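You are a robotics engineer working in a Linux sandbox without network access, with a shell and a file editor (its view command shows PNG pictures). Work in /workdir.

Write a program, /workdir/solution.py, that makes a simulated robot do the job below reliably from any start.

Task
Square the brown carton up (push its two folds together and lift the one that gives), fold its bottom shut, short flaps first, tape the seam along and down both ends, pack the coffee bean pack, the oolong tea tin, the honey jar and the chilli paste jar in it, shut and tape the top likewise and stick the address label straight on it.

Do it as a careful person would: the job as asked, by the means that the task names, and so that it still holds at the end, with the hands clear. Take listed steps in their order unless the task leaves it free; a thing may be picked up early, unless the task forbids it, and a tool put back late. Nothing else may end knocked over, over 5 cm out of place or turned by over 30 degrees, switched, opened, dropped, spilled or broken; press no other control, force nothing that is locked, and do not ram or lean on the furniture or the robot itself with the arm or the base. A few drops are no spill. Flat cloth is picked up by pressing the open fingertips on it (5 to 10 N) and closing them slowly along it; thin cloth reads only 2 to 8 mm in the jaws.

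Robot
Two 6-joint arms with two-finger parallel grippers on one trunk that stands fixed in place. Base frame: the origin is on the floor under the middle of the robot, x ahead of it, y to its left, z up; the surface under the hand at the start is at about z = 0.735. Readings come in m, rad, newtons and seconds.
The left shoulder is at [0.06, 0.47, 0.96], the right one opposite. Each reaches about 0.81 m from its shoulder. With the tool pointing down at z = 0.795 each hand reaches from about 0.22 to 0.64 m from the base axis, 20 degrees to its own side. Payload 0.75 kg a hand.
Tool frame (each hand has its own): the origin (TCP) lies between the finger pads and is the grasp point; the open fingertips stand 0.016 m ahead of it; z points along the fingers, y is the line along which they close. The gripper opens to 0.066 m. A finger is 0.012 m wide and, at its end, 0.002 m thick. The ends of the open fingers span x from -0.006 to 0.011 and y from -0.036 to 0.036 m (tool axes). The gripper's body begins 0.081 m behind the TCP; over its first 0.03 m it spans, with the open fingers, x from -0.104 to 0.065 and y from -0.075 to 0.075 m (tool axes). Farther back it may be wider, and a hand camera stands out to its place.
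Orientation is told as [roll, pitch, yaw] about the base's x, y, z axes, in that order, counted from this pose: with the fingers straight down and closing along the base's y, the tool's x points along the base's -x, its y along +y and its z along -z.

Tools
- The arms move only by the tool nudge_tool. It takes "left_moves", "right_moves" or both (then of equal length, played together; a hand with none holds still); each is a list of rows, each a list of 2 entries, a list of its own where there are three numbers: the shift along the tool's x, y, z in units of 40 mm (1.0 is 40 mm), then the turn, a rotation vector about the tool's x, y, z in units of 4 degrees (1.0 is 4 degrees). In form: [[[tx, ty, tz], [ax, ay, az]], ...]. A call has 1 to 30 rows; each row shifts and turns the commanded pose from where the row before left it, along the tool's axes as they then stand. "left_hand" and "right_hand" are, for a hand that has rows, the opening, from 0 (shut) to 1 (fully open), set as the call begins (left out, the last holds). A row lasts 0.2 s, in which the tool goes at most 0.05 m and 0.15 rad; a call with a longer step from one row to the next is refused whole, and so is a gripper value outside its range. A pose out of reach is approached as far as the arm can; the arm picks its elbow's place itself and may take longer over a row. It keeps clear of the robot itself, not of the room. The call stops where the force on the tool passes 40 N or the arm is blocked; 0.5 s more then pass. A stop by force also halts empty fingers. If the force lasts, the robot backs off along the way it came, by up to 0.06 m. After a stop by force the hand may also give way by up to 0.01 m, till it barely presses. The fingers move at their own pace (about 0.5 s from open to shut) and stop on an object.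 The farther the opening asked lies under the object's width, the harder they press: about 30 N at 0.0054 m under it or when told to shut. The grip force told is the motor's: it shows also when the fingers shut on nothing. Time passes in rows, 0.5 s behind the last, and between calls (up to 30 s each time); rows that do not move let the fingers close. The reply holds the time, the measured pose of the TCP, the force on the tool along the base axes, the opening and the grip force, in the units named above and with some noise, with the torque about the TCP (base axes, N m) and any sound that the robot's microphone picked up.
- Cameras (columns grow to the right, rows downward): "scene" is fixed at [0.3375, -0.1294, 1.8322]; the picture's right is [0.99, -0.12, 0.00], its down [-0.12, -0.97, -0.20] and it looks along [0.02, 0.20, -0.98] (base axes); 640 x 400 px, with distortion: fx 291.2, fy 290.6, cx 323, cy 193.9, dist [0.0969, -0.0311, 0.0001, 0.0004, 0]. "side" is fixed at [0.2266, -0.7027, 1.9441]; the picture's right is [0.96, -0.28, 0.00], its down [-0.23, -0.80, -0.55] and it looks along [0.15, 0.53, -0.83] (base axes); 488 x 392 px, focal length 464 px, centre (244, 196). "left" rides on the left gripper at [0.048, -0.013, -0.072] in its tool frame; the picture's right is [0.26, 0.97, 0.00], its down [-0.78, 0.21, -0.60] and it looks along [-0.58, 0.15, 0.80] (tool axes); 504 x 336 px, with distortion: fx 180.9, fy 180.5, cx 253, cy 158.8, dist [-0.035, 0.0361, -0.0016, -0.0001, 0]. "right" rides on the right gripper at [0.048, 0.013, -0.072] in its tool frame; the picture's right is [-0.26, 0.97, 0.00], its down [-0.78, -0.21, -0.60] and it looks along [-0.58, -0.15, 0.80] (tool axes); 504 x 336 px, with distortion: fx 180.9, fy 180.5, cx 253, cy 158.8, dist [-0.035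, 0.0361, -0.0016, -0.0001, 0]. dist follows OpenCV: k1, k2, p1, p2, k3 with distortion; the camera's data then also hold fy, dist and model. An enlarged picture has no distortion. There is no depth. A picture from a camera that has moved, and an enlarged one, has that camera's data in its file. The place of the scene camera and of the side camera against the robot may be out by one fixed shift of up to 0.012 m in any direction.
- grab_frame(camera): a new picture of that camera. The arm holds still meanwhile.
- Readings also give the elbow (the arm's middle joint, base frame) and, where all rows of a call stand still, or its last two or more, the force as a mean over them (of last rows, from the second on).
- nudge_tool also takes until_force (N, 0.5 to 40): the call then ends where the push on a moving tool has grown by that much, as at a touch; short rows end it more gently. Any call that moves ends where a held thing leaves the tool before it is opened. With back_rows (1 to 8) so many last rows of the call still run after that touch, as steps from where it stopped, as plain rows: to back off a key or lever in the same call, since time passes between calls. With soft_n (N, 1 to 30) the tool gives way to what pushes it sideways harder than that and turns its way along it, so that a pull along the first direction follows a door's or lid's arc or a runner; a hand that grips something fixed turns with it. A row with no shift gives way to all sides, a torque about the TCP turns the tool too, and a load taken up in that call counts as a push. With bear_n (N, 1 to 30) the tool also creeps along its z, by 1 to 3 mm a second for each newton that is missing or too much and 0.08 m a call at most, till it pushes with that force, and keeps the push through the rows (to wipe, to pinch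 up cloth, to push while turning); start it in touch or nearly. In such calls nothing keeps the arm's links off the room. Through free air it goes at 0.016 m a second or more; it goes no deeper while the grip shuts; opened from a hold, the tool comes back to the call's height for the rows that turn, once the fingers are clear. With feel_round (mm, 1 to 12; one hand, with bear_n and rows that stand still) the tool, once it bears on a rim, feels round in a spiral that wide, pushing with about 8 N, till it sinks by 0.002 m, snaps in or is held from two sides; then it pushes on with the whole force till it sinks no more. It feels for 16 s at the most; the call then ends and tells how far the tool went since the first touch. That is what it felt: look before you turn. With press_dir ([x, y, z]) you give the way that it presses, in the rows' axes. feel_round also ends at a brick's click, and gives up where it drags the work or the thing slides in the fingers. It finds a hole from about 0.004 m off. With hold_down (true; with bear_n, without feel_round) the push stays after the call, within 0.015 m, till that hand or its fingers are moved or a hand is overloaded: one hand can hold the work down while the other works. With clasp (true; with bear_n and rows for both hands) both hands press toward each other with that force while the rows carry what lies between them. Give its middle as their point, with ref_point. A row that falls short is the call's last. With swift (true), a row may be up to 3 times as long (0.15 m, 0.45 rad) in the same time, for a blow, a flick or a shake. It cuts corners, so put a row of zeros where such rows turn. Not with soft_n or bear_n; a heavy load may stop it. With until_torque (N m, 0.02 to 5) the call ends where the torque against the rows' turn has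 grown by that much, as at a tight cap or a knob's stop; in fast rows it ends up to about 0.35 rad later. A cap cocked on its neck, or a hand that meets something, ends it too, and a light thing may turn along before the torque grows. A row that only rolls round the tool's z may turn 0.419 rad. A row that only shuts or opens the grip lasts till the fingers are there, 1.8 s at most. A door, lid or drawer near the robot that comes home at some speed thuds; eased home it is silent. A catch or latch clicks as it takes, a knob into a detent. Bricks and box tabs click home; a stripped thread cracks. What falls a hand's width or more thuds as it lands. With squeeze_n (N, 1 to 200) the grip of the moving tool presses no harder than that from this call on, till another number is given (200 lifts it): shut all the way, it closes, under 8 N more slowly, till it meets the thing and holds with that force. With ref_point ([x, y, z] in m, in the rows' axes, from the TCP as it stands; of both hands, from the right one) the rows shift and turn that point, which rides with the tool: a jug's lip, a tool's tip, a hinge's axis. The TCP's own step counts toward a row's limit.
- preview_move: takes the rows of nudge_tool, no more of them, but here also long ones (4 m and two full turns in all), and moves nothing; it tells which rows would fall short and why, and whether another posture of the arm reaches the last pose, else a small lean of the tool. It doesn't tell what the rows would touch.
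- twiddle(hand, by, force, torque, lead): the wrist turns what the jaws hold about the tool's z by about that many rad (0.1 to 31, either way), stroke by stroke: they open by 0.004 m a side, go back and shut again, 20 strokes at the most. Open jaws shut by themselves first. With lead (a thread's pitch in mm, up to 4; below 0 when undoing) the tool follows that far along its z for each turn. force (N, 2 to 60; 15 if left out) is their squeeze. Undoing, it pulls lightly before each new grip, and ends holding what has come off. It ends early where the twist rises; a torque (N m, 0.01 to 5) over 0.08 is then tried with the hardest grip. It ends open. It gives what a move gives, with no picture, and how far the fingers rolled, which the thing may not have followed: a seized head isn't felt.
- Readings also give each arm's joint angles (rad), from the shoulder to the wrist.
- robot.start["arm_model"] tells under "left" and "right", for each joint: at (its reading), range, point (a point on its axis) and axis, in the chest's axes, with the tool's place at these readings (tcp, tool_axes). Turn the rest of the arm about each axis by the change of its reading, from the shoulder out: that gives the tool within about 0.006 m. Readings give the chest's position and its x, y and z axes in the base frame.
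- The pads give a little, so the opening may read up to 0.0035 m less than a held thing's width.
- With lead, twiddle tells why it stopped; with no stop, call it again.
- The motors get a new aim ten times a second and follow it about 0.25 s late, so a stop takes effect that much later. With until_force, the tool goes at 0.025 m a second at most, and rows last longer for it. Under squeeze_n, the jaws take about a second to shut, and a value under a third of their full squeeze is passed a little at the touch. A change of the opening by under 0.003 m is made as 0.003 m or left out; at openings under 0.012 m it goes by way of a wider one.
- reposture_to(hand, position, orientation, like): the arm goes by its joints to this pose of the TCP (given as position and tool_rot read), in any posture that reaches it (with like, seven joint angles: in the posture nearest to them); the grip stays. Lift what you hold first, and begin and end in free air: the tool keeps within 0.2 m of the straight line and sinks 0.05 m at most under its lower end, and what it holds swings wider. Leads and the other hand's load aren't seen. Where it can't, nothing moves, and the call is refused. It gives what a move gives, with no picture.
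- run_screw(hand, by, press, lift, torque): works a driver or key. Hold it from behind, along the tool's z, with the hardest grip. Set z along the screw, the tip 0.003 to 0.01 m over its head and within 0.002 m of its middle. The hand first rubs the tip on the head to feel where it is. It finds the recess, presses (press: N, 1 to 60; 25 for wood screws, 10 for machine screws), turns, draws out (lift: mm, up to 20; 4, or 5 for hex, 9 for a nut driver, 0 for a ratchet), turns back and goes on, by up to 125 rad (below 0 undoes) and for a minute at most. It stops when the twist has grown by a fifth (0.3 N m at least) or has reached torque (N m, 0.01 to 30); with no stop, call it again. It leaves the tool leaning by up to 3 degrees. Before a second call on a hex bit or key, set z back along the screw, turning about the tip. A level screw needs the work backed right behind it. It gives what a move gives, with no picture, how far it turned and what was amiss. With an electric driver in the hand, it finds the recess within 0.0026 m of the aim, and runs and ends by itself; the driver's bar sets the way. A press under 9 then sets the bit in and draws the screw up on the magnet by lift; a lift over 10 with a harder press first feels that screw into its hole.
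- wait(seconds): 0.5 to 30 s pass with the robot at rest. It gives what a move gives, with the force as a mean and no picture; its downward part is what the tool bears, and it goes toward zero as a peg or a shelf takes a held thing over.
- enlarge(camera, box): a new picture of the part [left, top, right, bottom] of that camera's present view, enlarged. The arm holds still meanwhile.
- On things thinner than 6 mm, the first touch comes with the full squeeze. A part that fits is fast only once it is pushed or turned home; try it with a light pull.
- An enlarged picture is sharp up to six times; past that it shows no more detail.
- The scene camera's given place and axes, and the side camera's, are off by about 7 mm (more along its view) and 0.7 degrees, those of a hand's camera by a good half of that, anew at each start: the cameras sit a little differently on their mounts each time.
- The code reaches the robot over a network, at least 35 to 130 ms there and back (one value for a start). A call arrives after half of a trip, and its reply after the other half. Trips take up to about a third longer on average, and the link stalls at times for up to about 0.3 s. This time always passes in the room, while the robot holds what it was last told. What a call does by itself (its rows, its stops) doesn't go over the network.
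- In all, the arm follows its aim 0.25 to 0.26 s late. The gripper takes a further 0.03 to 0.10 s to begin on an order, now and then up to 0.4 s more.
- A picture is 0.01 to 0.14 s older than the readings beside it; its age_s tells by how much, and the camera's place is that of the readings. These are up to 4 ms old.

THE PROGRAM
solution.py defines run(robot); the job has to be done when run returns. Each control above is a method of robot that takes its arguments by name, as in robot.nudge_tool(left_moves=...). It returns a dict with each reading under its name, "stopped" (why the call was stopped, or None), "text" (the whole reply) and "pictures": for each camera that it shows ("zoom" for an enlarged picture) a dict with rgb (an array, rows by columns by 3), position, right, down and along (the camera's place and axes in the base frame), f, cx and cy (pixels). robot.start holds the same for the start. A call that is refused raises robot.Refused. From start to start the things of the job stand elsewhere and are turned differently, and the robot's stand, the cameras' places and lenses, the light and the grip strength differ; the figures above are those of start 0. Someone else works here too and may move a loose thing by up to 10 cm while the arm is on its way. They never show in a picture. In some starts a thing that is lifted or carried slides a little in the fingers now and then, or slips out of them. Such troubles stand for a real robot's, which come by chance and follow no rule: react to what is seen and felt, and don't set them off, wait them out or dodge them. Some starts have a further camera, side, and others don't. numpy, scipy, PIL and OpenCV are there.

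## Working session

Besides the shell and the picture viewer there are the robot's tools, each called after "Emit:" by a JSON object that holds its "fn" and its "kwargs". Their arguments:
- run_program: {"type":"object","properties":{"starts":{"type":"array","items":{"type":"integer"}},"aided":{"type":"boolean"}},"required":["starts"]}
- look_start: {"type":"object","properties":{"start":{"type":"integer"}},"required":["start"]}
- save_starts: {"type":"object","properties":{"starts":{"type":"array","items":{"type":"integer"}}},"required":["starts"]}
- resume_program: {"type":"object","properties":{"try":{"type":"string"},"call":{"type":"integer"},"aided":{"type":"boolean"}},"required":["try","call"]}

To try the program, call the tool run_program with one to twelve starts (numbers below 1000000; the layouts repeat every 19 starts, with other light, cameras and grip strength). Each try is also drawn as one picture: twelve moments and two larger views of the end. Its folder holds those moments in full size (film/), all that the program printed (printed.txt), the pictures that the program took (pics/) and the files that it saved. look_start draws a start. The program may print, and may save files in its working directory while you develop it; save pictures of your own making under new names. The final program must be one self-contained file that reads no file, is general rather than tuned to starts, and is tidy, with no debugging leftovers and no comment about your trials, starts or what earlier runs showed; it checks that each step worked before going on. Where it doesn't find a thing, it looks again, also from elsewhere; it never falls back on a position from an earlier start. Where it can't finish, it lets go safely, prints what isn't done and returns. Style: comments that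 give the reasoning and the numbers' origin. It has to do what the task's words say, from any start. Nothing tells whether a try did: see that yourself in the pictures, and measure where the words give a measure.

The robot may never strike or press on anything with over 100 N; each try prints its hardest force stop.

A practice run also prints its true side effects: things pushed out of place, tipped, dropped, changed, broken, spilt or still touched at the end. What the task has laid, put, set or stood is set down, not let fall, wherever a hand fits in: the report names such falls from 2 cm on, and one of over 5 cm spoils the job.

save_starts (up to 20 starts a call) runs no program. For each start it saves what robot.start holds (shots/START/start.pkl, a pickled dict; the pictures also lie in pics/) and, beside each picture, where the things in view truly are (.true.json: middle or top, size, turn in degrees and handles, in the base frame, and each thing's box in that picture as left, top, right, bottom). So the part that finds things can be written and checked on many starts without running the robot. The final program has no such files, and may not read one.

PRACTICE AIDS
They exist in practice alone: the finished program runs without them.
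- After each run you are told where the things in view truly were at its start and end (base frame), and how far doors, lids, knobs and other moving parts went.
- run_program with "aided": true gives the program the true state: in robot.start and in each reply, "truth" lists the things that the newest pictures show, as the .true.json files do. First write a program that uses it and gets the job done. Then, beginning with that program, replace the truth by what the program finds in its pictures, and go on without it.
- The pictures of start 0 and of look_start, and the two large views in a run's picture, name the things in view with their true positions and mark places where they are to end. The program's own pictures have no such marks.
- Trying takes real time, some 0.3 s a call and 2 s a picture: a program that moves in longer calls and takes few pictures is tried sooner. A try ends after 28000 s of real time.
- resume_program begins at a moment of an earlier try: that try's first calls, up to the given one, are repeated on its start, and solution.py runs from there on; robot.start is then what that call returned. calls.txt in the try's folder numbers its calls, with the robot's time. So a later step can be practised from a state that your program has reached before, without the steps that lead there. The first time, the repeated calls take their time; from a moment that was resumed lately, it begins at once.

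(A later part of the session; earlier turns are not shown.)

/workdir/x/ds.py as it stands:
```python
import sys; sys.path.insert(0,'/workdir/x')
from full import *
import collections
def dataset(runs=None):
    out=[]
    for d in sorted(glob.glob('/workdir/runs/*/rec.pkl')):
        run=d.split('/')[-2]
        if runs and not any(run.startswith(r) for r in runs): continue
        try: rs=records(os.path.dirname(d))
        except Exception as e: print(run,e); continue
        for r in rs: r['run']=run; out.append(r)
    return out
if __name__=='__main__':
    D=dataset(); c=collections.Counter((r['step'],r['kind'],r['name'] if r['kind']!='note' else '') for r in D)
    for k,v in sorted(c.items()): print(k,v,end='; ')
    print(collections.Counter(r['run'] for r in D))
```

Emit:
{"fn": "run_program", "kwargs": {"starts": [40,44,45,47,46,48,49,51,53,56,42,43], "aided": true}}

```text
start 40: the program ran to its end; ended at 1103 s after 613 calls; force stops 0; side effects: none; picture: runs/102_start40/film.png
truly, at the start (base frame, m): brown carton middle [0.421, 0.072, 0.737], turned -95.0 degrees; coffee bean pack middle [0.436, 0.263, 0.779], turned 171.0 degrees; brown carton inside top [0.377, 0.076, 0.813], turned -95.0 degrees; oolong tea tin middle [0.347, 0.278, 0.776], turned 171.0 degrees; honey jar middle [0.451, 0.352, 0.771], turned 171.0 degrees; chilli paste jar middle [0.362, 0.367, 0.765], turned 171.0 degrees; address label middle [0.444, -0.406, 0.81], turned -90.0 degrees; brown carton back bottom flap middle [0.319, -0.069, 0.746], turned to 0.0 degrees (shut 90.0, open 0.0); brown carton back wall middle [0.408, -0.077, 0.746], turned to 178.0 degrees (shut 90.0, open 0.0); brown carton back top flap middle [0.496, -0.086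, 0.746], turned to 0.0 degrees (shut 90.0, open 0.0); brown carton front bottom flap middle [0.333, 0.08, 0.737], turned to 0.0 degrees (shut 90.0, open 0.0); brown carton left bottom flap middle [0.34, 0.115, 0.743], turned to 0.0 degrees (shut 90.0, open 0.0); brown carton left wall middle [0.425, 0.107, 0.743], turned to 2.0 degrees (shut 90.0, open 0.0); flat produce tray middle [0.399, 0.315, 0.742], turned 171.0 degrees; red tape gun middle [0.455, -0.261, 0.764], turned 1.0 degrees; brown carton front top flap middle [0.51, 0.064, 0.737], turned to 0.0 degrees (shut 90.0, open 0.0)
truly, at the end (base frame, m): brown carton middle [0.335, -0.006, 0.787], turned 81.0 degrees; coffee bean pack middle [0.398, -0.104, 0.781], turned 171.0 degrees; brown carton inside top [0.411, -0.018, 0.743], turned 81.0 degrees; oolong tea tin middle [0.422, 0.056, 0.778], turned 164.0 degrees; honey jar middle [0.412, -0.004, 0.77], turned 163.0 degrees; chilli paste jar middle [0.407, -0.059, 0.767], turned 15.0 degrees; address label middle [0.444, -0.406, 0.81], turned -90.0 degrees
truly, parts that move: brown carton back bottom flap turns from 90 (shut) to 0 (open) degrees: 0 at the start, -0.3 to 90.3 on the way, 90.1 at the end; brown carton back wall turns from 90 (shut) to 0 (open) degrees: 178 at the start, 45 to 178 on the way, 91.7 at the end; brown carton back top flap turns from 90 (shut) to 0 (open) degrees: 0 at the start, -54.1 to 1.7 on the way, -25.7 at the end; brown carton front bottom flap turns from 90 (shut) to 0 (open) degrees: 0 at the start, -0.3 to 90.3 on the way, 90.1 at the end; brown carton left bottom flap turns from 90 (shut) to 0 (open) degrees: 0 at the start, -0.7 to 90 on the way, 89.8 at the end; brown carton left wall turns from 90 (shut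) to 0 (open) degrees: 2 at the start, 2 to 135 on the way, 88.3 at the end; brown carton front top flap turns from 90 (shut) to 0 (open) degrees: 0 at the start, -58.7 to 3.2 on the way, -27.5 at the end; brown carton left top flap turns from 90 (shut) to 0 (open) degrees: 0 at the start, -45 to 0.5 on the way, -31.1 at the end
trying to unsplay: there is no room or reach to bend the long flaps
trying to unsplay: there is no room or reach to bend the long flaps
trying to unsplay: there is no room or reach to bend the long flaps

start 44: the program ran to its end; ended at 1642 s after 870 calls; force stops 0; side effects: none; picture: runs/102_start44/film.png
truly, at the start (base frame, m): brown carton middle [0.445, 0.229, 0.737], turned -90.0 degrees; coffee bean pack middle [0.482, 0.45, 0.779], turned -158.0 degrees; brown carton inside top [0.4, 0.229, 0.813], turned -90.0 degrees; oolong tea tin middle [0.399, 0.417, 0.776], turned -158.0 degrees; honey jar middle [0.449, 0.533, 0.771], turned -158.0 degrees; chilli paste jar middle [0.366, 0.5, 0.765], turned -158.0 degrees; address label middle [0.444, -0.256, 0.81], turned -90.0 degrees; brown carton back bottom flap middle [0.356, 0.079, 0.746], turned to 0.0 degrees (shut 90.0, open 0.0); brown carton back wall middle [0.445, 0.079, 0.746], turned to 178.0 degrees (shut 90.0, open 0.0); red tape gun middle [0.465, -0.101, 0.764], turned 2.0 degrees; brown carton front bottom flap middle [0.356, 0.229, 0.737], turned to 0.0 degrees (shut 90.0, open 0.0); brown carton back top flap middle [0.534, 0.079, 0.746], turned to 0.0 degrees (shut 90.0, open 0.0); brown carton left bottom flap middle [0.36, 0.264, 0.743], turned to 0.0 degrees (shut 90.0, open 0.0); brown carton left wall middle [0.445, 0.264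, 0.743], turned to 2.0 degrees (shut 90.0, open 0.0); label feeder middle [0.47, -0.256, 0.772], turned -90.0 degrees; flat produce tray middle [0.424, 0.475, 0.742], turned -158.0 degrees
truly, at the end (base frame, m): brown carton middle [0.477, 0.12, 0.787], turned -91.0 degrees; coffee bean pack middle [0.404, 0.212, 0.781], turned 0.0 degrees; brown carton inside top [0.4, 0.122, 0.743], turned -91.0 degrees; oolong tea tin middle [0.402, 0.045, 0.778], turned 25.0 degrees; honey jar middle [0.401, 0.11, 0.769], turned 21.0 degrees; chilli paste jar middle [0.404, 0.163, 0.767], turned -10.0 degrees; address label middle [0.37, 0.116, 0.84], turned -1.0 degrees
truly, parts that move: brown carton back bottom flap turns from 90 (shut) to 0 (open) degrees: 0 at the start, -0.1 to 90.3 on the way, 90 at the end; brown carton back wall turns from 90 (shut) to 0 (open) degrees: 178 at the start, 45 to 178 on the way, 90.1 at the end; brown carton front bottom flap turns from 90 (shut) to 0 (open) degrees: 0 at the start, -0.6 to 90.3 on the way, 90 at the end; brown carton back top flap turns from 90 (shut) to 0 (open) degrees: 0 at the start, -57.8 to 90.3 on the way, 90.3 at the end; brown carton left bottom flap turns from 90 (shut) to 0 (open) degrees: 0 at the start, -11.3 to 92.6 on the way, 89.7 at the end; brown carton left wall turns from 90 (shut) to 0 (open) degrees: 2 at the start, 2 to 135 on the way, 89.9 at the end; brown carton front top flap turns from 90 (shut) to 0 (open) degrees: 0 at the start, -54.1 to 90.3 on the way, 90.1 at the end; brown carton left top flap turns from 90 (shut) to 0 (open) degrees: 0 at the start, -45.2 to 91.8 on the way, 89.9 at the end

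start 45: the program ran to its end; ended at 485 s after 255 calls; force stops 0; side effects: none; picture: runs/102_start45/film.png
truly, at the start (base frame, m): brown carton middle [0.361, 0.13, 0.737], turned -91.0 degrees; coffee bean pack middle [0.369, 0.528, 0.779], turned -28.0 degrees; brown carton inside top [0.316, 0.131, 0.813], turned -91.0 degrees; oolong tea tin middle [0.449, 0.486, 0.776], turned -28.0 degrees; honey jar middle [0.327, 0.449, 0.771], turned -28.0 degrees; chilli paste jar middle [0.406, 0.406, 0.765], turned -28.0 degrees; address label middle [0.394, -0.356, 0.81], turned -90.0 degrees; flat produce tray middle [0.388, 0.467, 0.742], turned -28.0 degrees; brown carton back bottom flap middle [0.268, -0.018, 0.746], turned to 0.0 degrees (shut 90.0, open 0.0); brown carton back wall middle [0.357, -0.02, 0.746], turned to 178.0 degrees (shut 90.0, open 0.0); brown carton front bottom flap middle [0.272, 0.131, 0.737], turned to 0.0 degrees (shut 90.0, open 0.0); brown carton left bottom flap middle [0.276, 0.166, 0.743], turned to 0.0 degrees (shut 90.0, open 0.0); brown carton left wall middle [0.361, 0.165, 0.743], turned to 2.0 degrees (shut 90.0, open 0.0); brown carton back top flap middle [0.446, -0.022, 0.746], turned to 0.0 degrees (shut 90.0, open 0.0); brown carton front top flap middle [0.449, 0.128, 0.737], turned to 0.0 degrees (shut 90.0, open 0.0); brown carton left top flap middle [0.446, 0.163, 0.743], turned to 0.0 degrees (shut 90.0, open 0.0)
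truly, at the end (base frame, m): brown carton middle [0.301, 0.163, 0.861], turned -96.0 degrees; coffee bean pack middle [0.369, 0.528, 0.779], turned -28.0 degrees; brown carton inside top [0.377, 0.155, 0.906], turned -96.0 degrees; oolong tea tin middle [0.449, 0.486, 0.776], turned -28.0 degrees; honey jar middle [0.327, 0.449, 0.771], turned -28.0 degrees; chilli paste jar middle [0.406, 0.406, 0.765], turned -28.0 degrees; address label middle [0.394, -0.356, 0.81], turned -90.0 degrees
truly, parts that move: brown carton back bottom flap turns from 90 (shut) to 0 (open) degrees: 0 at the start, 0 to 1.6 on the way, 0.6 at the end; brown carton back wall turns from 90 (shut) to 0 (open) degrees: 178 at the start, 45 to 178 on the way, 107.5 at the end; brown carton front bottom flap turns from 90 (shut) to 0 (open) degrees: 0 at the start, 0 to 0.5 on the way, 0.4 at the end; brown carton left bottom flap turns from 90 (shut) to 0 (open) degrees: 0 at the start, -16.6 to 1.2 on the way, -14.3 at the end; brown carton left wall turns from 90 (shut) to 0 (open) degrees: 2 at the start, 2 to 135 on the way, 72.5 at the end; brown carton back top flap turns from 90 (shut) to 0 (open) degrees: 0 at the start, 0 to 5.3 on the way, 5.3 at the end; brown carton front top flap turns from 90 (shut) to 0 (open) degrees: 0 at the start, -4.3 to 1.1 on the way, -2.7 at the end; brown carton left top flap turns from 90 (shut) to 0 (open) degrees: 0 at the start, 0 to 0.3 on the way, 0.3 at the end
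trying to carry1: the fingers do not hold what they should
trying to carry1: the fingers do not hold what they should
trying to carry1: the fingers do not hold what they should

start 47: the program ran to its end; ended at 1148 s after 568 calls; force stops 1, the hardest at 40 N; side effects: none; picture: runs/102_start47/film.png
truly, at the start (base frame, m): brown carton middle [0.475, 0.043, 0.737], turned -84.0 degrees; coffee bean pack middle [0.486, 0.291, 0.779], turned 117.0 degrees; brown carton inside top [0.431, 0.038, 0.813], turned -84.0 degrees; oolong tea tin middle [0.445, 0.371, 0.776], turned 117.0 degrees; honey jar middle [0.566, 0.332, 0.771], turned 117.0 degrees; chilli paste jar middle [0.525, 0.412, 0.765], turned 117.0 degrees; address label middle [0.494, -0.456, 0.81], turned -90.0 degrees; brown carton back bottom flap middle [0.402, -0.116, 0.746], turned to 0.0 degrees (shut 90.0, open 0.0); brown carton front bottom flap middle [0.387, 0.034, 0.737], turned to 0.0 degrees (shut 90.0, open 0.0); brown carton left bottom flap middle [0.387, 0.069, 0.743], turned to 0.0 degrees (shut 90.0, open 0.0); brown carton back wall middle [0.491, -0.106, 0.746], turned to 178.0 degrees (shut 90.0, open 0.0); brown carton left wall middle [0.472, 0.078, 0.743], turned to 2.0 degrees (shut 90.0, open 0.0); flat produce tray middle [0.505, 0.351, 0.742], turned 117.0 degrees; brown carton back top flap middle [0.579, -0.097, 0.746], turned to 0.0 degrees (shut 90.0, open 0.0); brown carton front top flap middle [0.564, 0.052, 0.737], turned to 0.0 degrees (shut 90.0, open 0.0); brown carton left top flap middle [0.556, 0.086, 0.743], turned to 0.0 degrees (shut 90.0, open 0.0)
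truly, at the end (base frame, m): brown carton middle [0.327, 0.03, 0.861], turned -86.0 degrees; coffee bean pack middle [0.486, 0.291, 0.779], turned 117.0 degrees; brown carton inside top [0.403, 0.036, 0.906], turned -86.0 degrees; oolong tea tin middle [0.445, 0.371, 0.776], turned 117.0 degrees; honey jar middle [0.566, 0.332, 0.771], turned 117.0 degrees; chilli paste jar middle [0.525, 0.412, 0.765], turned 117.0 degrees; address label middle [0.494, -0.456, 0.81], turned -90.0 degrees
truly, parts that move: brown carton back bottom flap turns from 90 (shut) to 0 (open) degrees: 0 at the start, -6.7 to 34.4 on the way, 0.4 at the end; brown carton front bottom flap turns from 90 (shut) to 0 (open) degrees: 0 at the start, -1.4 to 43.4 on the way, 15.4 at the end; brown carton left bottom flap turns from 90 (shut) to 0 (open) degrees: 0 at the start, -11.8 to 88.3 on the way, 87.8 at the end; brown carton back wall turns from 90 (shut) to 0 (open) degrees: 178 at the start, 45 to 178 on the way, 92.6 at the end; brown carton left wall turns from 90 (shut) to 0 (open) degrees: 2 at the start, 2 to 135 on the way, 87.4 at the end; brown carton back top flap turns from 90 (shut) to 0 (open) degrees: 0 at the start, -2 to 4.7 on the way, -0.1 at the end; brown carton front top flap turns from 90 (shut) to 0 (open) degrees: 0 at the start, -7.6 to 3.5 on the way, 0.8 at the end; brown carton left top flap turns from 90 (shut) to 0 (open) degrees: 0 at the start, -0.7 to 0.2 on the way, -0.4 at the end
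trying to long1: the fingers do not hold what they should
trying to long1: there is no room or reach to bend the long flaps
trying to tape1a: a hand has met something
trying to tape1a: the carton is not to be found
trying to tape1a: the tape does not run off the gun

start 46: the program ran to its end; ended at 542 s after 283 calls; force stops 0; side effects: none; picture: runs/102_start46/film.png
truly, at the start (base frame, m): brown carton middle [0.372, 0.176, 0.737], turned -92.0 degrees; coffee bean pack middle [0.43, 0.433, 0.779], turned -127.0 degrees; brown carton inside top [0.328, 0.178, 0.813], turned -92.0 degrees; oolong tea tin middle [0.375, 0.362, 0.776], turned -127.0 degrees; honey jar middle [0.359, 0.488, 0.771], turned -127.0 degrees; chilli paste jar middle [0.304, 0.417, 0.765], turned -127.0 degrees; address label middle [0.394, -0.306, 0.81], turned -90.0 degrees; brown carton back bottom flap middle [0.277, 0.03, 0.746], turned to 0.0 degrees (shut 90.0, open 0.0); brown carton back wall middle [0.366, 0.027, 0.746], turned to 178.0 degrees (shut 90.0, open 0.0); brown carton back top flap middle [0.454, 0.023, 0.746], turned to 0.0 degrees (shut 90.0, open 0.0); brown carton front bottom flap middle [0.283, 0.18, 0.737], turned to 0.0 degrees (shut 90.0, open 0.0); brown carton left bottom flap middle [0.289, 0.215, 0.743], turned to 0.0 degrees (shut 90.0, open 0.0); brown carton left wall middle [0.374, 0.211, 0.743], turned to 2.0 degrees (shut 90.0, open 0.0); red tape gun middle [0.409, -0.165, 0.764], turned 0.0 degrees; brown carton front top flap middle [0.461, 0.172, 0.737], turned to 0.0 degrees (shut 90.0, open 0.0); flat produce tray middle [0.367, 0.425, 0.742], turned -127.0 degrees
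truly, at the end (base frame, m): brown carton middle [0.41, 0.118, 0.861], turned -83.0 degrees; coffee bean pack middle [0.43, 0.444, 0.779], turned -125.0 degrees; brown carton inside top [0.486, 0.128, 0.906], turned -83.0 degrees; oolong tea tin middle [0.378, 0.371, 0.776], turned -125.0 degrees; honey jar middle [0.356, 0.496, 0.771], turned -125.0 degrees; chilli paste jar middle [0.304, 0.423, 0.765], turned -125.0 degrees; address label middle [0.394, -0.306, 0.81], turned -90.0 degrees
truly, parts that move: brown carton back bottom flap turns from 90 (shut) to 0 (open) degrees: 0 at the start, -0.5 to 34.6 on the way, 12 at the end; brown carton back wall turns from 90 (shut) to 0 (open) degrees: 178 at the start, 45 to 178 on the way, 90.1 at the end; brown carton back top flap turns from 90 (shut) to 0 (open) degrees: 0 at the start, 0 to 2.1 on the way, 2.1 at the end; brown carton front bottom flap turns from 90 (shut) to 0 (open) degrees: 0 at the start, -0.5 to 39.8 on the way, 12 at the end; brown carton left bottom flap turns from 90 (shut) to 0 (open) degrees: 0 at the start, -0.5 to 91.3 on the way, 76.7 at the end; brown carton left wall turns from 90 (shut) to 0 (open) degrees: 2 at the start, 2 to 135 on the way, 89.9 at the end; brown carton front top flap turns from 90 (shut) to 0 (open) degrees: 0 at the start, -6.1 to 2 on the way, 0.8 at the end; brown carton left top flap turns from 90 (shut) to 0 (open) degrees: 0 at the start, 0 to 0 on the way, 0 at the end
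trying to long1: a thing has slipped out of the fingers
trying to long1: there is no room or reach to bend the long flaps
trying to long1: there is no room or reach to bend the long flaps

start 48: the program ran to its end; ended at 1591 s after 894 calls; force stops 0; side effects: none; picture: runs/102_start48/film.png
truly, at the start (base frame, m): coffee bean pack middle [0.494, 0.545, 0.779], turned -129.0 degrees; brown carton inside top [0.4, 0.179, 0.813], turned -90.0 degrees; oolong tea tin middle [0.437, 0.476, 0.776], turned -129.0 degrees; honey jar middle [0.425, 0.602, 0.771], turned -129.0 degrees; chilli paste jar middle [0.368, 0.533, 0.765], turned -129.0 degrees; address label middle [0.444, -0.306, 0.81], turned -90.0 degrees; brown carton back bottom flap middle [0.356, 0.029, 0.746], turned to 0.0 degrees (shut 90.0, open 0.0); brown carton back wall middle [0.445, 0.029, 0.746], turned to 178.0 degrees (shut 90.0, open 0.0); brown carton front bottom flap middle [0.356, 0.179, 0.737], turned to 0.0 degrees (shut 90.0, open 0.0); brown carton left bottom flap middle [0.36, 0.214, 0.743], turned to 0.0 degrees (shut 90.0, open 0.0); brown carton back top flap middle [0.534, 0.029, 0.746], turned to 0.0 degrees (shut 90.0, open 0.0); red tape gun middle [0.476, -0.171, 0.764], turned 0.0 degrees; brown carton left wall middle [0.445, 0.214, 0.743], turned to 2.0 degrees (shut 90.0, open 0.0); flat produce tray middle [0.431, 0.539, 0.742], turned -129.0 degrees; brown carton front top flap middle [0.534, 0.179, 0.737], turned to 0.0 degrees (shut 90.0, open 0.0); brown carton left top flap middle [0.53, 0.214, 0.743], turned to 0.0 degrees (shut 90.0, open 0.0)
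truly, at the end (base frame, m): brown carton middle [0.48, 0.1, 0.787], turned -91.0 degrees; coffee bean pack middle [0.406, 0.19, 0.781], turned -1.0 degrees; brown carton inside top [0.403, 0.101, 0.743], turned -91.0 degrees; oolong tea tin middle [0.402, 0.024, 0.778], turned 49.0 degrees; honey jar middle [0.403, 0.089, 0.769], turned 48.0 degrees; chilli paste jar middle [0.405, 0.144, 0.767], turned 48.0 degrees; address label middle [0.373, 0.098, 0.84], turned -1.0 degrees
truly, parts that move: brown carton back bottom flap turns from 90 (shut) to 0 (open) degrees: 0 at the start, -0.9 to 90.3 on the way, 90 at the end; brown carton back wall turns from 90 (shut) to 0 (open) degrees: 178 at the start, 45 to 178 on the way, 91.1 at the end; brown carton front bottom flap turns from 90 (shut) to 0 (open) degrees: 0 at the start, -1.6 to 90.3 on the way, 90 at the end; brown carton left bottom flap turns from 90 (shut) to 0 (open) degrees: 0 at the start, -11.6 to 90 on the way, 89.7 at the end; brown carton back top flap turns from 90 (shut) to 0 (open) degrees: 0 at the start, -56.9 to 90.3 on the way, 90.3 at the end; brown carton left wall turns from 90 (shut) to 0 (open) degrees: 2 at the start, 2 to 135 on the way, 88.9 at the end; brown carton front top flap turns from 90 (shut) to 0 (open) degrees: 0 at the start, -56.4 to 90.3 on the way, 90.1 at the end; brown carton left top flap turns from 90 (shut) to 0 (open) degrees: 0 at the start, -44.8 to 90.7 on the way, 89.9 at the end
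trying to long1: the fingers do not hold what they should

start 49: the program ran to its end; ended at 377 s after 183 calls; force stops 0; side effects: none; picture: runs/102_start49/film.png
truly, at the start (base frame, m): coffee bean pack middle [0.52, 0.31, 0.779], turned 102.0 degrees; brown carton inside top [0.45, 0.029, 0.813], turned -90.0 degrees; oolong tea tin middle [0.502, 0.398, 0.776], turned 102.0 degrees; honey jar middle [0.608, 0.328, 0.771], turned 102.0 degrees; chilli paste jar middle [0.59, 0.416, 0.765], turned 102.0 degrees; address label middle [0.494, -0.456, 0.81], turned -90.0 degrees; brown carton back bottom flap middle [0.406, -0.121, 0.746], turned to 0.0 degrees (shut 90.0, open 0.0); brown carton front bottom flap middle [0.406, 0.029, 0.737], turned to 0.0 degrees (shut 90.0, open 0.0); brown carton left bottom flap middle [0.41, 0.064, 0.743], turned to 0.0 degrees (shut 90.0, open 0.0); brown carton back wall middle [0.495, -0.121, 0.746], turned to 178.0 degrees (shut 90.0, open 0.0); brown carton left wall middle [0.495, 0.064, 0.743], turned to 2.0 degrees (shut 90.0, open 0.0); flat produce tray middle [0.555, 0.363, 0.742], turned 102.0 degrees; brown carton back top flap middle [0.584, -0.121, 0.746], turned to 0.0 degrees (shut 90.0, open 0.0)
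truly, at the end (base frame, m): coffee bean pack middle [0.52, 0.31, 0.779], turned 102.0 degrees; brown carton inside top [0.446, 0.004, 0.813], turned -92.0 degrees; oolong tea tin middle [0.502, 0.398, 0.776], turned 102.0 degrees; honey jar middle [0.608, 0.328, 0.771], turned 102.0 degrees; chilli paste jar middle [0.59, 0.416, 0.765], turned 102.0 degrees; address label middle [0.494, -0.456, 0.81], turned -90.0 degrees
truly, parts that move: brown carton back bottom flap turns from 90 (shut) to 0 (open) degrees: 0 at the start, 0 to 0 on the way, 0 at the end; brown carton front bottom flap turns from 90 (shut) to 0 (open) degrees: 0 at the start, 0 to 1.3 on the way, 1.2 at the end; brown carton left bottom flap turns from 90 (shut) to 0 (open) degrees: 0 at the start, 0 to 3.3 on the way, 1.3 at the end; brown carton back wall turns from 90 (shut) to 0 (open) degrees: 178 at the start, 45 to 178 on the way, 92.8 at the end; brown carton left wall turns from 90 (shut) to 0 (open) degrees: 2 at the start, 2 to 135 on the way, 87.2 at the end; brown carton back top flap turns from 90 (shut) to 0 (open) degrees: 0 at the start, 0 to 0 on the way, 0 at the end; brown carton left top flap turns from 90 (shut) to 0 (open) degrees: 0 at the start, 0 to 0 on the way, 0 at the end; brown carton front top flap turns from 90 (shut) to 0 (open) degrees: 0 at the start, 0 to 0 on the way, 0 at the end
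trying to up1: there is no room or reach to move the carton
trying to up1: there is no room or reach to move the carton
trying to up1: there is no room or reach to move the carton

start 51: the program ran to its end; ended at 587 s after 308 calls; force stops 0; side effects: none; picture: runs/102_start51/film.png
truly, at the start (base frame, m): brown carton middle [0.378, 0.239, 0.737], turned -93.0 degrees; coffee bean pack middle [0.33, 0.616, 0.779], turned -11.0 degrees; brown carton inside top [0.334, 0.241, 0.813], turned -93.0 degrees; oolong tea tin middle [0.419, 0.599, 0.776], turned -11.0 degrees; honey jar middle [0.313, 0.527, 0.771], turned -11.0 degrees; chilli paste jar middle [0.402, 0.51, 0.765], turned -11.0 degrees; address label middle [0.394, -0.256, 0.81], turned -90.0 degrees; brown carton back wall middle [0.371, 0.089, 0.746], turned to 178.0 degrees (shut 90.0, open 0.0); red tape gun middle [0.422, -0.106, 0.764], turned -2.0 degrees; brown carton back bottom flap middle [0.282, 0.093, 0.746], turned to 0.0 degrees (shut 90.0, open 0.0); brown carton back top flap middle [0.46, 0.085, 0.746], turned to 0.0 degrees (shut 90.0, open 0.0); label feeder middle [0.42, -0.256, 0.772], turned -90.0 degrees; brown carton front bottom flap middle [0.289, 0.243, 0.737], turned to 0.0 degrees (shut 90.0, open 0.0); flat produce tray middle [0.366, 0.563, 0.742], turned -11.0 degrees; brown carton front top flap middle [0.467, 0.234, 0.737], turned to 0.0 degrees (shut 90.0, open 0.0); brown carton left wall middle [0.38, 0.274, 0.743], turned to 2.0 degrees (shut 90.0, open 0.0)
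truly, at the end (base frame, m): coffee bean pack middle [0.347, 0.688, 0.762], turned -10.0 degrees; oolong tea tin middle [0.419, 0.599, 0.776], turned -11.0 degrees; honey jar middle [0.319, 0.545, 0.771], turned -6.0 degrees; chilli paste jar middle [0.403, 0.513, 0.765], turned -10.0 degrees; address label middle [0.394, -0.256, 0.81], turned -90.0 degrees
truly, parts that move: brown carton back wall turns from 90 (shut) to 0 (open) degrees: 178 at the start, 45 to 178 on the way, 77.9 at the end; brown carton back bottom flap turns from 90 (shut) to 0 (open) degrees: 0 at the start, 0 to 1.6 on the way, 0.2 at the end; brown carton back top flap turns from 90 (shut) to 0 (open) degrees: 0 at the start, -0.1 to 0 on the way, -0.1 at the end; brown carton front bottom flap turns from 90 (shut) to 0 (open) degrees: 0 at the start, 0 to 78.4 on the way, 41.9 at the end; brown carton front top flap turns from 90 (shut) to 0 (open) degrees: 0 at the start, 0 to 11.1 on the way, 1.2 at the end; brown carton left wall turns from 90 (shut) to 0 (open) degrees: 2 at the start, 2 to 135 on the way, 102.1 at the end; brown carton left bottom flap turns from 90 (shut) to 0 (open) degrees: 0 at the start, -12.1 to 0.7 on the way, -5.2 at the end; brown carton left top flap turns from 90 (shut) to 0 (open) degrees: 0 at the start, 0 to 0 on the way, -0 at the end
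trying to carry1: the fingers do not hold what they should
trying to carry1: the fingers do not hold what they should
trying to carry1: the fingers do not hold what they should

start 53: the program ran to its end; ended at 1486 s after 828 calls; force stops 0; side effects: none; picture: runs/102_start53/film.png
truly, at the start (base frame, m): brown carton middle [0.43, 0.176, 0.737], turned -87.0 degrees; coffee bean pack middle [0.509, 0.482, 0.779], turned -72.0 degrees; brown carton inside top [0.385, 0.173, 0.813], turned -87.0 degrees; oolong tea tin middle [0.537, 0.397, 0.776], turned -72.0 degrees; honey jar middle [0.424, 0.454, 0.771], turned -72.0 degrees; chilli paste jar middle [0.451, 0.369, 0.765], turned -72.0 degrees; address label middle [0.444, -0.306, 0.81], turned -90.0 degrees; flat produce tray middle [0.48, 0.425, 0.742], turned -72.0 degrees; brown carton left bottom flap middle [0.343, 0.207, 0.743], turned to 0.0 degrees (shut 90.0, open 0.0); brown carton left wall middle [0.428, 0.211, 0.743], turned to 2.0 degrees (shut 90.0, open 0.0); brown carton back bottom flap middle [0.348, 0.022, 0.746], turned to 0.0 degrees (shut 90.0, open 0.0); brown carton right bottom flap middle [0.353, -0.013, 0.739], turned to -0.0 degrees (shut 90.0, open 0.0); brown carton front bottom flap middle [0.341, 0.171, 0.737], turned to 0.0 degrees (shut 90.0, open 0.0); brown carton left top flap middle [0.513, 0.215, 0.743], turned to 0.0 degrees (shut 90.0, open 0.0); brown carton back wall middle [0.437, 0.026, 0.746], turned to 178.0 degrees (shut 90.0, open 0.0); brown carton front top flap middle [0.518, 0.18, 0.737], turned to 0.0 degrees (shut 90.0, open 0.0)
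truly, at the end (base frame, m): brown carton middle [0.487, 0.097, 0.787], turned -91.0 degrees; coffee bean pack middle [0.415, 0.189, 0.781], turned -1.0 degrees; brown carton inside top [0.411, 0.099, 0.743], turned -91.0 degrees; oolong tea tin middle [0.412, 0.02, 0.778], turned 108.0 degrees; honey jar middle [0.411, 0.085, 0.77], turned 46.0 degrees; chilli paste jar middle [0.413, 0.137, 0.767], turned 105.0 degrees; address label middle [0.382, 0.095, 0.84], turned -2.0 degrees
truly, parts that move: brown carton left bottom flap turns from 90 (shut) to 0 (open) degrees: 0 at the start, -0.5 to 90 on the way, 89.7 at the end; brown carton left wall turns from 90 (shut) to 0 (open) degrees: 2 at the start, 2 to 135 on the way, 88.9 at the end; brown carton back bottom flap turns from 90 (shut) to 0 (open) degrees: 0 at the start, -0.3 to 90.3 on the way, 90 at the end; brown carton right bottom flap turns from 90 (shut) to 0 (open) degrees: -0 at the start, -0.6 to 90 on the way, 89.7 at the end; brown carton front bottom flap turns from 90 (shut) to 0 (open) degrees: 0 at the start, -1.5 to 90.3 on the way, 90 at the end; brown carton left top flap turns from 90 (shut) to 0 (open) degrees: 0 at the start, -45.3 to 92.5 on the way, 89.9 at the end; brown carton back wall turns from 90 (shut) to 0 (open) degrees: 178 at the start, 45 to 178 on the way, 91.1 at the end; brown carton front top flap turns from 90 (shut) to 0 (open) degrees: 0 at the start, -57.9 to 90.3 on the way, 90.1 at the end

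start 56: the program ran to its end; ended at 799 s after 427 calls; force stops 0; side effects: none; picture: runs/102_start56/film.png
truly, at the start (base frame, m): brown carton middle [0.411, 0.177, 0.737], turned -79.0 degrees; coffee bean pack middle [0.483, 0.458, 0.779], turned -160.0 degrees; brown carton inside top [0.367, 0.168, 0.813], turned -79.0 degrees; oolong tea tin middle [0.398, 0.428, 0.776], turned -160.0 degrees; honey jar middle [0.452, 0.543, 0.771], turned -160.0 degrees; chilli paste jar middle [0.368, 0.513, 0.765], turned -160.0 degrees; address label middle [0.444, -0.306, 0.81], turned -90.0 degrees; flat produce tray middle [0.425, 0.486, 0.742], turned -160.0 degrees; label feeder middle [0.47, -0.306, 0.772], turned -90.0 degrees; brown carton left wall middle [0.404, 0.211, 0.743], turned to 2.0 degrees (shut 90.0, open 0.0); brown carton left top flap middle [0.487, 0.228, 0.743], turned to 0.0 degrees (shut 90.0, open 0.0); brown carton left bottom flap middle [0.321, 0.194, 0.743], turned to 0.0 degrees (shut 90.0, open 0.0); brown carton front top flap middle [0.498, 0.194, 0.737], turned to 0.0 degrees (shut 90.0, open 0.0); brown carton front bottom flap middle [0.324, 0.159, 0.737], turned to 0.0 degrees (shut 90.0, open 0.0); red tape gun middle [0.459, -0.153, 0.764], turned -2.0 degrees
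truly, at the end (base frame, m): brown carton middle [0.473, 0.028, 0.861], turned 96.0 degrees; coffee bean pack middle [0.483, 0.458, 0.779], turned -160.0 degrees; brown carton inside top [0.397, 0.019, 0.906], turned 96.0 degrees; oolong tea tin middle [0.398, 0.428, 0.776], turned -160.0 degrees; honey jar middle [0.452, 0.543, 0.771], turned -160.0 degrees; chilli paste jar middle [0.368, 0.513, 0.765], turned -160.0 degrees; address label middle [0.444, -0.306, 0.81], turned -90.0 degrees
truly, parts that move: brown carton left wall turns from 90 (shut) to 0 (open) degrees: 2 at the start, 2 to 135 on the way, 90.2 at the end; brown carton left top flap turns from 90 (shut) to 0 (open) degrees: 0 at the start, -1.4 to 0 on the way, -1.3 at the end; brown carton left bottom flap turns from 90 (shut) to 0 (open) degrees: 0 at the start, -0.5 to 91.4 on the way, 90 at the end; brown carton front top flap turns from 90 (shut) to 0 (open) degrees: 0 at the start, -3.6 to 7.7 on the way, 0.5 at the end; brown carton front bottom flap turns from 90 (shut) to 0 (open) degrees: 0 at the start, -0.3 to 90.3 on the way, 90.3 at the end; brown carton back bottom flap turns from 90 (shut) to 0 (open) degrees: 0 at the start, -0.5 to 90.3 on the way, 90.3 at the end; brown carton back wall turns from 90 (shut) to 0 (open) degrees: 178 at the start, 45 to 178 on the way, 89.8 at the end; brown carton right bottom flap turns from 90 (shut) to 0 (open) degrees: -0 at the start, -1.1 to 90 on the way, 90 at the end
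trying to tape1a: a thing has slipped out of the fingers
trying to tape1b: there is no room or reach to take the tape gun
trying to tape1b: there is no room or reach to take the tape gun
trying to tape1b: there is no room or reach to take the tape gun

start 42: the program ran to its end; ended at 1667 s after 913 calls; force stops 1, the hardest at 49 N; side effects: none; picture: runs/102_start42/film.png
truly, at the start (base frame, m): brown carton middle [0.375, 0.031, 0.737], turned -84.0 degrees; coffee bean pack middle [0.396, 0.375, 0.779], turned -49.0 degrees; brown carton inside top [0.331, 0.026, 0.813], turned -84.0 degrees; oolong tea tin middle [0.455, 0.307, 0.776], turned -49.0 degrees; honey jar middle [0.328, 0.316, 0.771], turned -49.0 degrees; chilli paste jar middle [0.387, 0.248, 0.765], turned -49.0 degrees; address label middle [0.394, -0.456, 0.81], turned -90.0 degrees; brown carton back wall middle [0.392, -0.118, 0.746], turned to 178.0 degrees (shut 90.0, open 0.0); brown carton back bottom flap middle [0.303, -0.128, 0.746], turned to 0.0 degrees (shut 90.0, open 0.0); brown carton front bottom flap middle [0.287, 0.021, 0.737], turned to 0.0 degrees (shut 90.0, open 0.0); brown carton left wall middle [0.372, 0.066, 0.743], turned to 2.0 degrees (shut 90.0, open 0.0); brown carton back top flap middle [0.48, -0.108, 0.746], turned to 0.0 degrees (shut 90.0, open 0.0); brown carton left bottom flap middle [0.287, 0.057, 0.743], turned to 0.0 degrees (shut 90.0, open 0.0); brown carton front top flap middle [0.464, 0.041, 0.737], turned to 0.0 degrees (shut 90.0, open 0.0); brown carton left top flap middle [0.456, 0.075, 0.743], turned to 0.0 degrees (shut 90.0, open 0.0); flat produce tray middle [0.391, 0.312, 0.742], turned -49.0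 degrees
truly, at the end (base frame, m): brown carton middle [0.48, 0.026, 0.787], turned -90.0 degrees; coffee bean pack middle [0.403, 0.114, 0.781], turned -179.0 degrees; brown carton inside top [0.404, 0.026, 0.743], turned -90.0 degrees; oolong tea tin middle [0.405, -0.052, 0.778], turned 133.0 degrees; honey jar middle [0.404, 0.014, 0.769], turned 9.0 degrees; chilli paste jar middle [0.407, 0.067, 0.767], turned 72.0 degrees; address label middle [0.372, 0.014, 0.84], turned 1.0 degrees
truly, parts that move: brown carton back wall turns from 90 (shut) to 0 (open) degrees: 178 at the start, 45 to 178 on the way, 90.8 at the end; brown carton back bottom flap turns from 90 (shut) to 0 (open) degrees: 0 at the start, -0.5 to 90.3 on the way, 90 at the end; brown carton front bottom flap turns from 90 (shut) to 0 (open) degrees: 0 at the start, -1.5 to 90.3 on the way, 90 at the end; brown carton left wall turns from 90 (shut) to 0 (open) degrees: 2 at the start, 2 to 135 on the way, 89.2 at the end; brown carton back top flap turns from 90 (shut) to 0 (open) degrees: 0 at the start, -55.3 to 90.3 on the way, 90.2 at the end; brown carton left bottom flap turns from 90 (shut) to 0 (open) degrees: 0 at the start, -1.9 to 90.6 on the way, 89.7 at the end; brown carton front top flap turns from 90 (shut) to 0 (open) degrees: 0 at the start, -57 to 90.3 on the way, 90.1 at the end; brown carton left top flap turns from 90 (shut) to 0 (open) degrees: 0 at the start, -45.4 to 91.6 on the way, 89.9 at the end
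trying to tape1a: a thing has slipped out of the fingers

start 43: the program did not end by itself; ended at 185 s after 99 calls; force stops 0; side effects: none; picture: runs/102_start43/film.png
truly, at the start (base frame, m): brown carton middle [0.418, 0.076, 0.737], turned -102.0 degrees; coffee bean pack middle [0.449, 0.445, 0.779], turned 0.0 degrees; brown carton inside top [0.375, 0.085, 0.813], turned -102.0 degrees; oolong tea tin middle [0.539, 0.445, 0.776], turned 0.0 degrees; honey jar middle [0.449, 0.355, 0.771], turned 0.0 degrees; chilli paste jar middle [0.539, 0.355, 0.765], turned 0.0 degrees; address label middle [0.444, -0.406, 0.81], turned -90.0 degrees; brown carton back wall middle [0.386, -0.071, 0.746], turned to 178.0 degrees (shut 90.0, open 0.0); brown carton back bottom flap middle [0.299, -0.052, 0.746], turned to 0.0 degrees (shut 90.0, open 0.0); brown carton back top flap middle [0.472, -0.09, 0.746], turned to 0.0 degrees (shut 90.0, open 0.0); flat produce tray middle [0.494, 0.4, 0.742], turned 0.0 degrees; brown carton front bottom flap middle [0.331, 0.095, 0.737], turned to 0.0 degrees (shut 90.0, open 0.0); brown carton left wall middle [0.426, 0.11, 0.743], turned to 2.0 degrees (shut 90.0, open 0.0); brown carton left bottom flap middle [0.343, 0.128, 0.743], turned to 0.0 degrees (shut 90.0, open 0.0); brown carton front top flap middle [0.505, 0.056, 0.737], turned to 0.0 degrees (shut 90.0, open 0.0); brown carton left top flap middle [0.509, 0.092, 0.743], turned to 0.0 degrees (shut 90.0, open 0.0)
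truly, at the end (base frame, m): brown carton middle [0.418, 0.076, 0.737], turned -102.0 degrees; coffee bean pack middle [0.449, 0.445, 0.779], turned 0.0 degrees; brown carton inside top [0.375, 0.085, 0.813], turned -102.0 degrees; oolong tea tin middle [0.539, 0.445, 0.776], turned 0.0 degrees; honey jar middle [0.449, 0.355, 0.771], turned 0.0 degrees; chilli paste jar middle [0.539, 0.355, 0.765], turned 0.0 degrees; address label middle [0.444, -0.406, 0.81], turned -90.0 degrees
truly, parts that move: brown carton back wall turns from 90 (shut) to 0 (open) degrees: 178 at the start, 178 to 178 on the way, 178 at the end; brown carton back bottom flap turns from 90 (shut) to 0 (open) degrees: 0 at the start, 0 to 0 on the way, 0 at the end; brown carton back top flap turns from 90 (shut) to 0 (open) degrees: 0 at the start, 0 to 0 on the way, 0 at the end; brown carton front bottom flap turns from 90 (shut) to 0 (open) degrees: 0 at the start, 0 to 0 on the way, 0 at the end; brown carton left wall turns from 90 (shut) to 0 (open) degrees: 2 at the start, 2 to 2 on the way, 2 at the end; brown carton left bottom flap turns from 90 (shut) to 0 (open) degrees: 0 at the start, 0 to 0 on the way, 0 at the end; brown carton front top flap turns from 90 (shut) to 0 (open) degrees: 0 at the start, 0 to 0 on the way, 0 at the end; brown carton left top flap turns from 90 (shut) to 0 (open) degrees: 0 at the start, 0 to 0 on the way, 0 at the end
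```

```bash
cd /workdir; ls runs/102_start43; tail -5 runs/102_start43/printed.txt; tail -3 runs/102_start43/calls.txt | cut -c1-200; tail -3 runs/102_start43/log.txt | cut -c1-200; X='STOCK\|SET\|FLAT\|PUSH' C=200 ./S 102 up1 32 45 51
```

```text
calls.txt
film
film.png
log.txt
moves.pkl
pics
printed.txt
solution.py
97 182.1 s wait
98 182.2 s grab_frame
99 185.3 s nudge_tool
   STOCK oolong tea tin 0.76 [0.543 0.46  0.74 ] 0.0
   CHOICE park 1.0 0.8
   CHOICE park 1.0 0.8
== 45
STEP up1
 CARTON #183 [0.34, 0.32] [0.401 0.028 0.813] yaw -0.2 tilt 90 skew 9 err [1 2 0 0 -2 0 -1 0]
 CHOICE stand the carton up 0.98 (35, 0.34, -12)
 > #195 pinched: [0.405 0.028 0.814] yaw 0.0 tilt 90 skew 1 up [1 0 0 0] [0 0 0] [0 0 -1] [0.0025, 0.0025]
 > #197 air: [0.34 0.026 0.923] yaw 0.1 tilt 1 skew 1 up [1 0 -12 -10] [-1 -1 -3] [-1 1 -4] [0.0023, 0.0025]
 CARTON #204 [0.26, 0.07, 0.27] [0.349 0.055 0.912] yaw 2.9 tilt 0 skew 7 up [1 -2 -12 -13] err [0 2 0 1 1 -3 1 -2]
STEP carry1
 !! MISHAP carry1 the fingers do not hold what they should
 > #216 mishap: [0.366 0.057 0.914] yaw 4.0 tilt 1 skew 2 up [1 0 -16 -1] low [0 0 0 -1] [2 1 -1] [-3 2 -2] [0.0, 0.0025]
 CARTON #223 WIDE [0.25] [0.362 0.072 0.912] yaw 4.2 tilt 0 skew 6 up [-1 0 -14 -13] no truth
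 !! MISHAP carry1 the fingers do not hold what they should
 > #232 mishap: [0.392 0.134 0.912] yaw 4.4 tilt 0 skew 17 up [1 0 -14 -67] low [0 -3 0 -1] [2 0 0] [-1 1 -1] [0.0, 0.0]
 CARTON #238 WIDE [0.26] [0.388 0.126 0.912] yaw 3.8 tilt 0 skew 19 up [-2 0 -14 -35] no truth
 !! MISHAP carry1 the fingers do not hold what they should
 > #248 mishap: [0.38 0.136 0.912] yaw -5.2 tilt 0 skew 17 up [1 0 -14 -36] low [0 0 0 -1] [0 0 0] [0 1 -2] [0.0, 0.0]
 CARTON #254 WIDE [0.27] [0.378 0.137 0.912] yaw -4.2 tilt 0 skew 19 up [-1 0 -15 -35] no truth
TROUBLE carry1 could not carry1
 > #255 trouble: ? [0 -1 1] [0 2 0] [0.0179, 0.0179]
== 51
STEP up1
 CARTON #202 [0.32, 0.32] [0.398 0.096 0.813] yaw -0.7 tilt 90 skew -2 !! err [0 -8 0 -6 -2 -1 -1 0]
 CHOICE stand the carton up 0.58 (35, 0.32, -12)
 > #215 pinched: [0.4 0.096 0.814] yaw 0.1 tilt 90 skew 1 up [0 0 0 1] [2 1 1] [0 1 0] [0.0022, 0.0024]
 > #217 air: [0.315 0.098 0.824] yaw -1.0 tilt 179 skew -0 up [0 0 0 0] low [0 0 -12 -11] [-2 1 -2] [-3 1 -2] [0.0022, 0.0024]
 CARTON #225 [0.11, 0.07, 0.13] [0.289 0.063 0.912] yaw -0.8 tilt 0 skew -1 up [1 -25 -1 -20] !! err [-30 -187 2 -8 1 -26 3 -12]
 CARTON #228 WIDE [0.17, 0.06, 0.19] [0.253 0.037 0.912] yaw -0.1 tilt 0 skew 8 up [11 2 7 -11] no truth
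STEP carry1
 !! MOVED carton 0.21 0.19 19 0.5
 CARTON #238 [0.2] [0.251 0.036 0.912] yaw -0.3 tilt 0 skew 8 up [10 3 6 -10] !! err [-68 -214 3 1 9 2 10 -2]
 !! MISHAP carry1 the fingers do not hold what they should
 > #246 mishap: [0.268 0.26 0.925] yaw -3.8 tilt 12 skew -2 up [0 76 -5 -1] low [0 10 0 0] [1 2 -1] [1 -2 -3] [0.0025, 0.0]
 CARTON #253 WIDE [0.17] [0.252 0.058 0.912] yaw -0.4 tilt 0 skew 4 up [10 3 7 -15] !! err [45 -596 -48 16 10 -39 12 6] TILT
 #255 heard: thud
 !! MOVED carton 0.22 0.17 28 0.0
 CARTON #263 [0.19] [0.252 0.061 0.912] yaw -0.4 tilt 0 skew 5 up [10 3 -8 -16] no truth
 !! MISHAP carry1 the fingers do not hold what they should
 > #270 mishap: ? [0 1 -2] [1 0 0] [0.0, 0.0]
 CARTON #276 WIDE [0.17] [0.252 0.047 0.912] yaw -0.2 tilt 0 skew 1 up [10 3 -7 -19] no truth
 CARTON #279 WIDE [0.17] [0.256 -0.033 0.912] yaw -0.7 tilt 0 skew 1 up [4 -10 -2 -16] no truth
 !! MOVED carton 0.1 0.17 28 0.0
 CARTON #288 [0.14] [0.251 -0.063 0.912] yaw -0.5 tilt 0 skew 2 up [11 3 -10 -9] no truth
 CARTON #291 WIDE [0.19] [0.141 -0.157 0.912] yaw -0.7 tilt 0 skew -7 up [5 -9 -2 -15] no truth
 !! MISHAP carry1 the fingers do not hold what they should
 > #301 mishap: ? [0 1 -2] [1 -1 1] [0.0, 0.0]
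 CARTON #307 WIDE [0.19] [0.141 -0.159 0.912] yaw -0.8 tilt 0 skew -5 up [5 -11 -15 -14] no truth
TROUBLE carry1 could not carry1
 > #308 trouble: ? [-1 2 4] [3 -3 1] [0.0181, 0.0181]
```

```bash
cd /workdir && (dmesg 2>/dev/null | tail -5); cat x/t5.py | head -30; sed -n 196,206p runs/102_start45/calls.txt | tr '\n' ';'; echo; sed -n 216,228p runs/102_start51/calls.txt | tr '\n' ';'
```

```text
import sys; sys.path.insert(0,'/workdir/x')
from ds import *
def moves(run):
    out=[]
    with open(f'/workdir/runs/{run}/moves.pkl','rb') as f:
        while True:
            try: out.append(pickle.load(f))
            except EOFError: return out
if __name__=='__main__':
    M=[m for d in glob.glob('/workdir/runs/101_*') for m in moves(d.split('/')[-1])]
    q=np.array([m[2] for m in M]); F=np.array([norm(m[5]) for m in M]); 
    for lo in np.arange(1.8,2.9,.1):
        k=(q[:,2]>lo)&(q[:,2]<lo+.1)
        if k.any(): print('q3 %.1f n %d F med %.0f p90 %.0f max %.0f'%(lo,k.sum(),np.median(F[k]),np.percentile(F[k],90),F[k].max()))
    room=Room(); G=[]
    for m in M:
        a=Arm(m[0],m[2]); B=a.balls(m[2],.03); g=room.gaps(B,('table','mast')); G.append((g.min(),g.argmin()))
    G=np.array(G); print('platform gaps',[(round(g*1000),int(b)) for g,b in G[np.argsort(G[:,0])[:25]]])
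    for h,qq in (('left',vec(0.93,0.41,2.3,-0.97,-0.35,0.65)),('right',vec(-0.5,0.15,2.75,1.85,0.75,-1.23))):
        B=Arm(h,qq).balls(qq,.066); g=room.gaps(B,('table','mast')); print(h,np.round(np.sort(g)[:3]*1000),np.argsort(g)[:3],B[g.argmin()],links(h,qq)[1])
196 384.7 s nudge_tool;197 384.8 s enlarge;198 386.4 s nudge_tool;199 388.6 s nudge_tool;200 390.9 s nudge_tool;201 391.9 s nudge_tool;202 393.1 s nudge_tool;203 394.1 s nudge_tool;204 394.2 s enlarge;205 396.0 s nudge_tool;206 397.4 s nudge_tool;
216 420.9 s nudge_tool;217 420.9 s enlarge;218 422.5 s nudge_tool;219 424.3 s nudge_tool;220 426.6 s nudge_tool;221 427.6 s nudge_tool;222 428.8 s nudge_tool;223 429.8 s nudge_tool;224 430.9 s nudge_tool;225 430.9 s enlarge;226 434.7 s nudge_tool;227 438.9 s nudge_tool;228 438.9 s enlarge;
```

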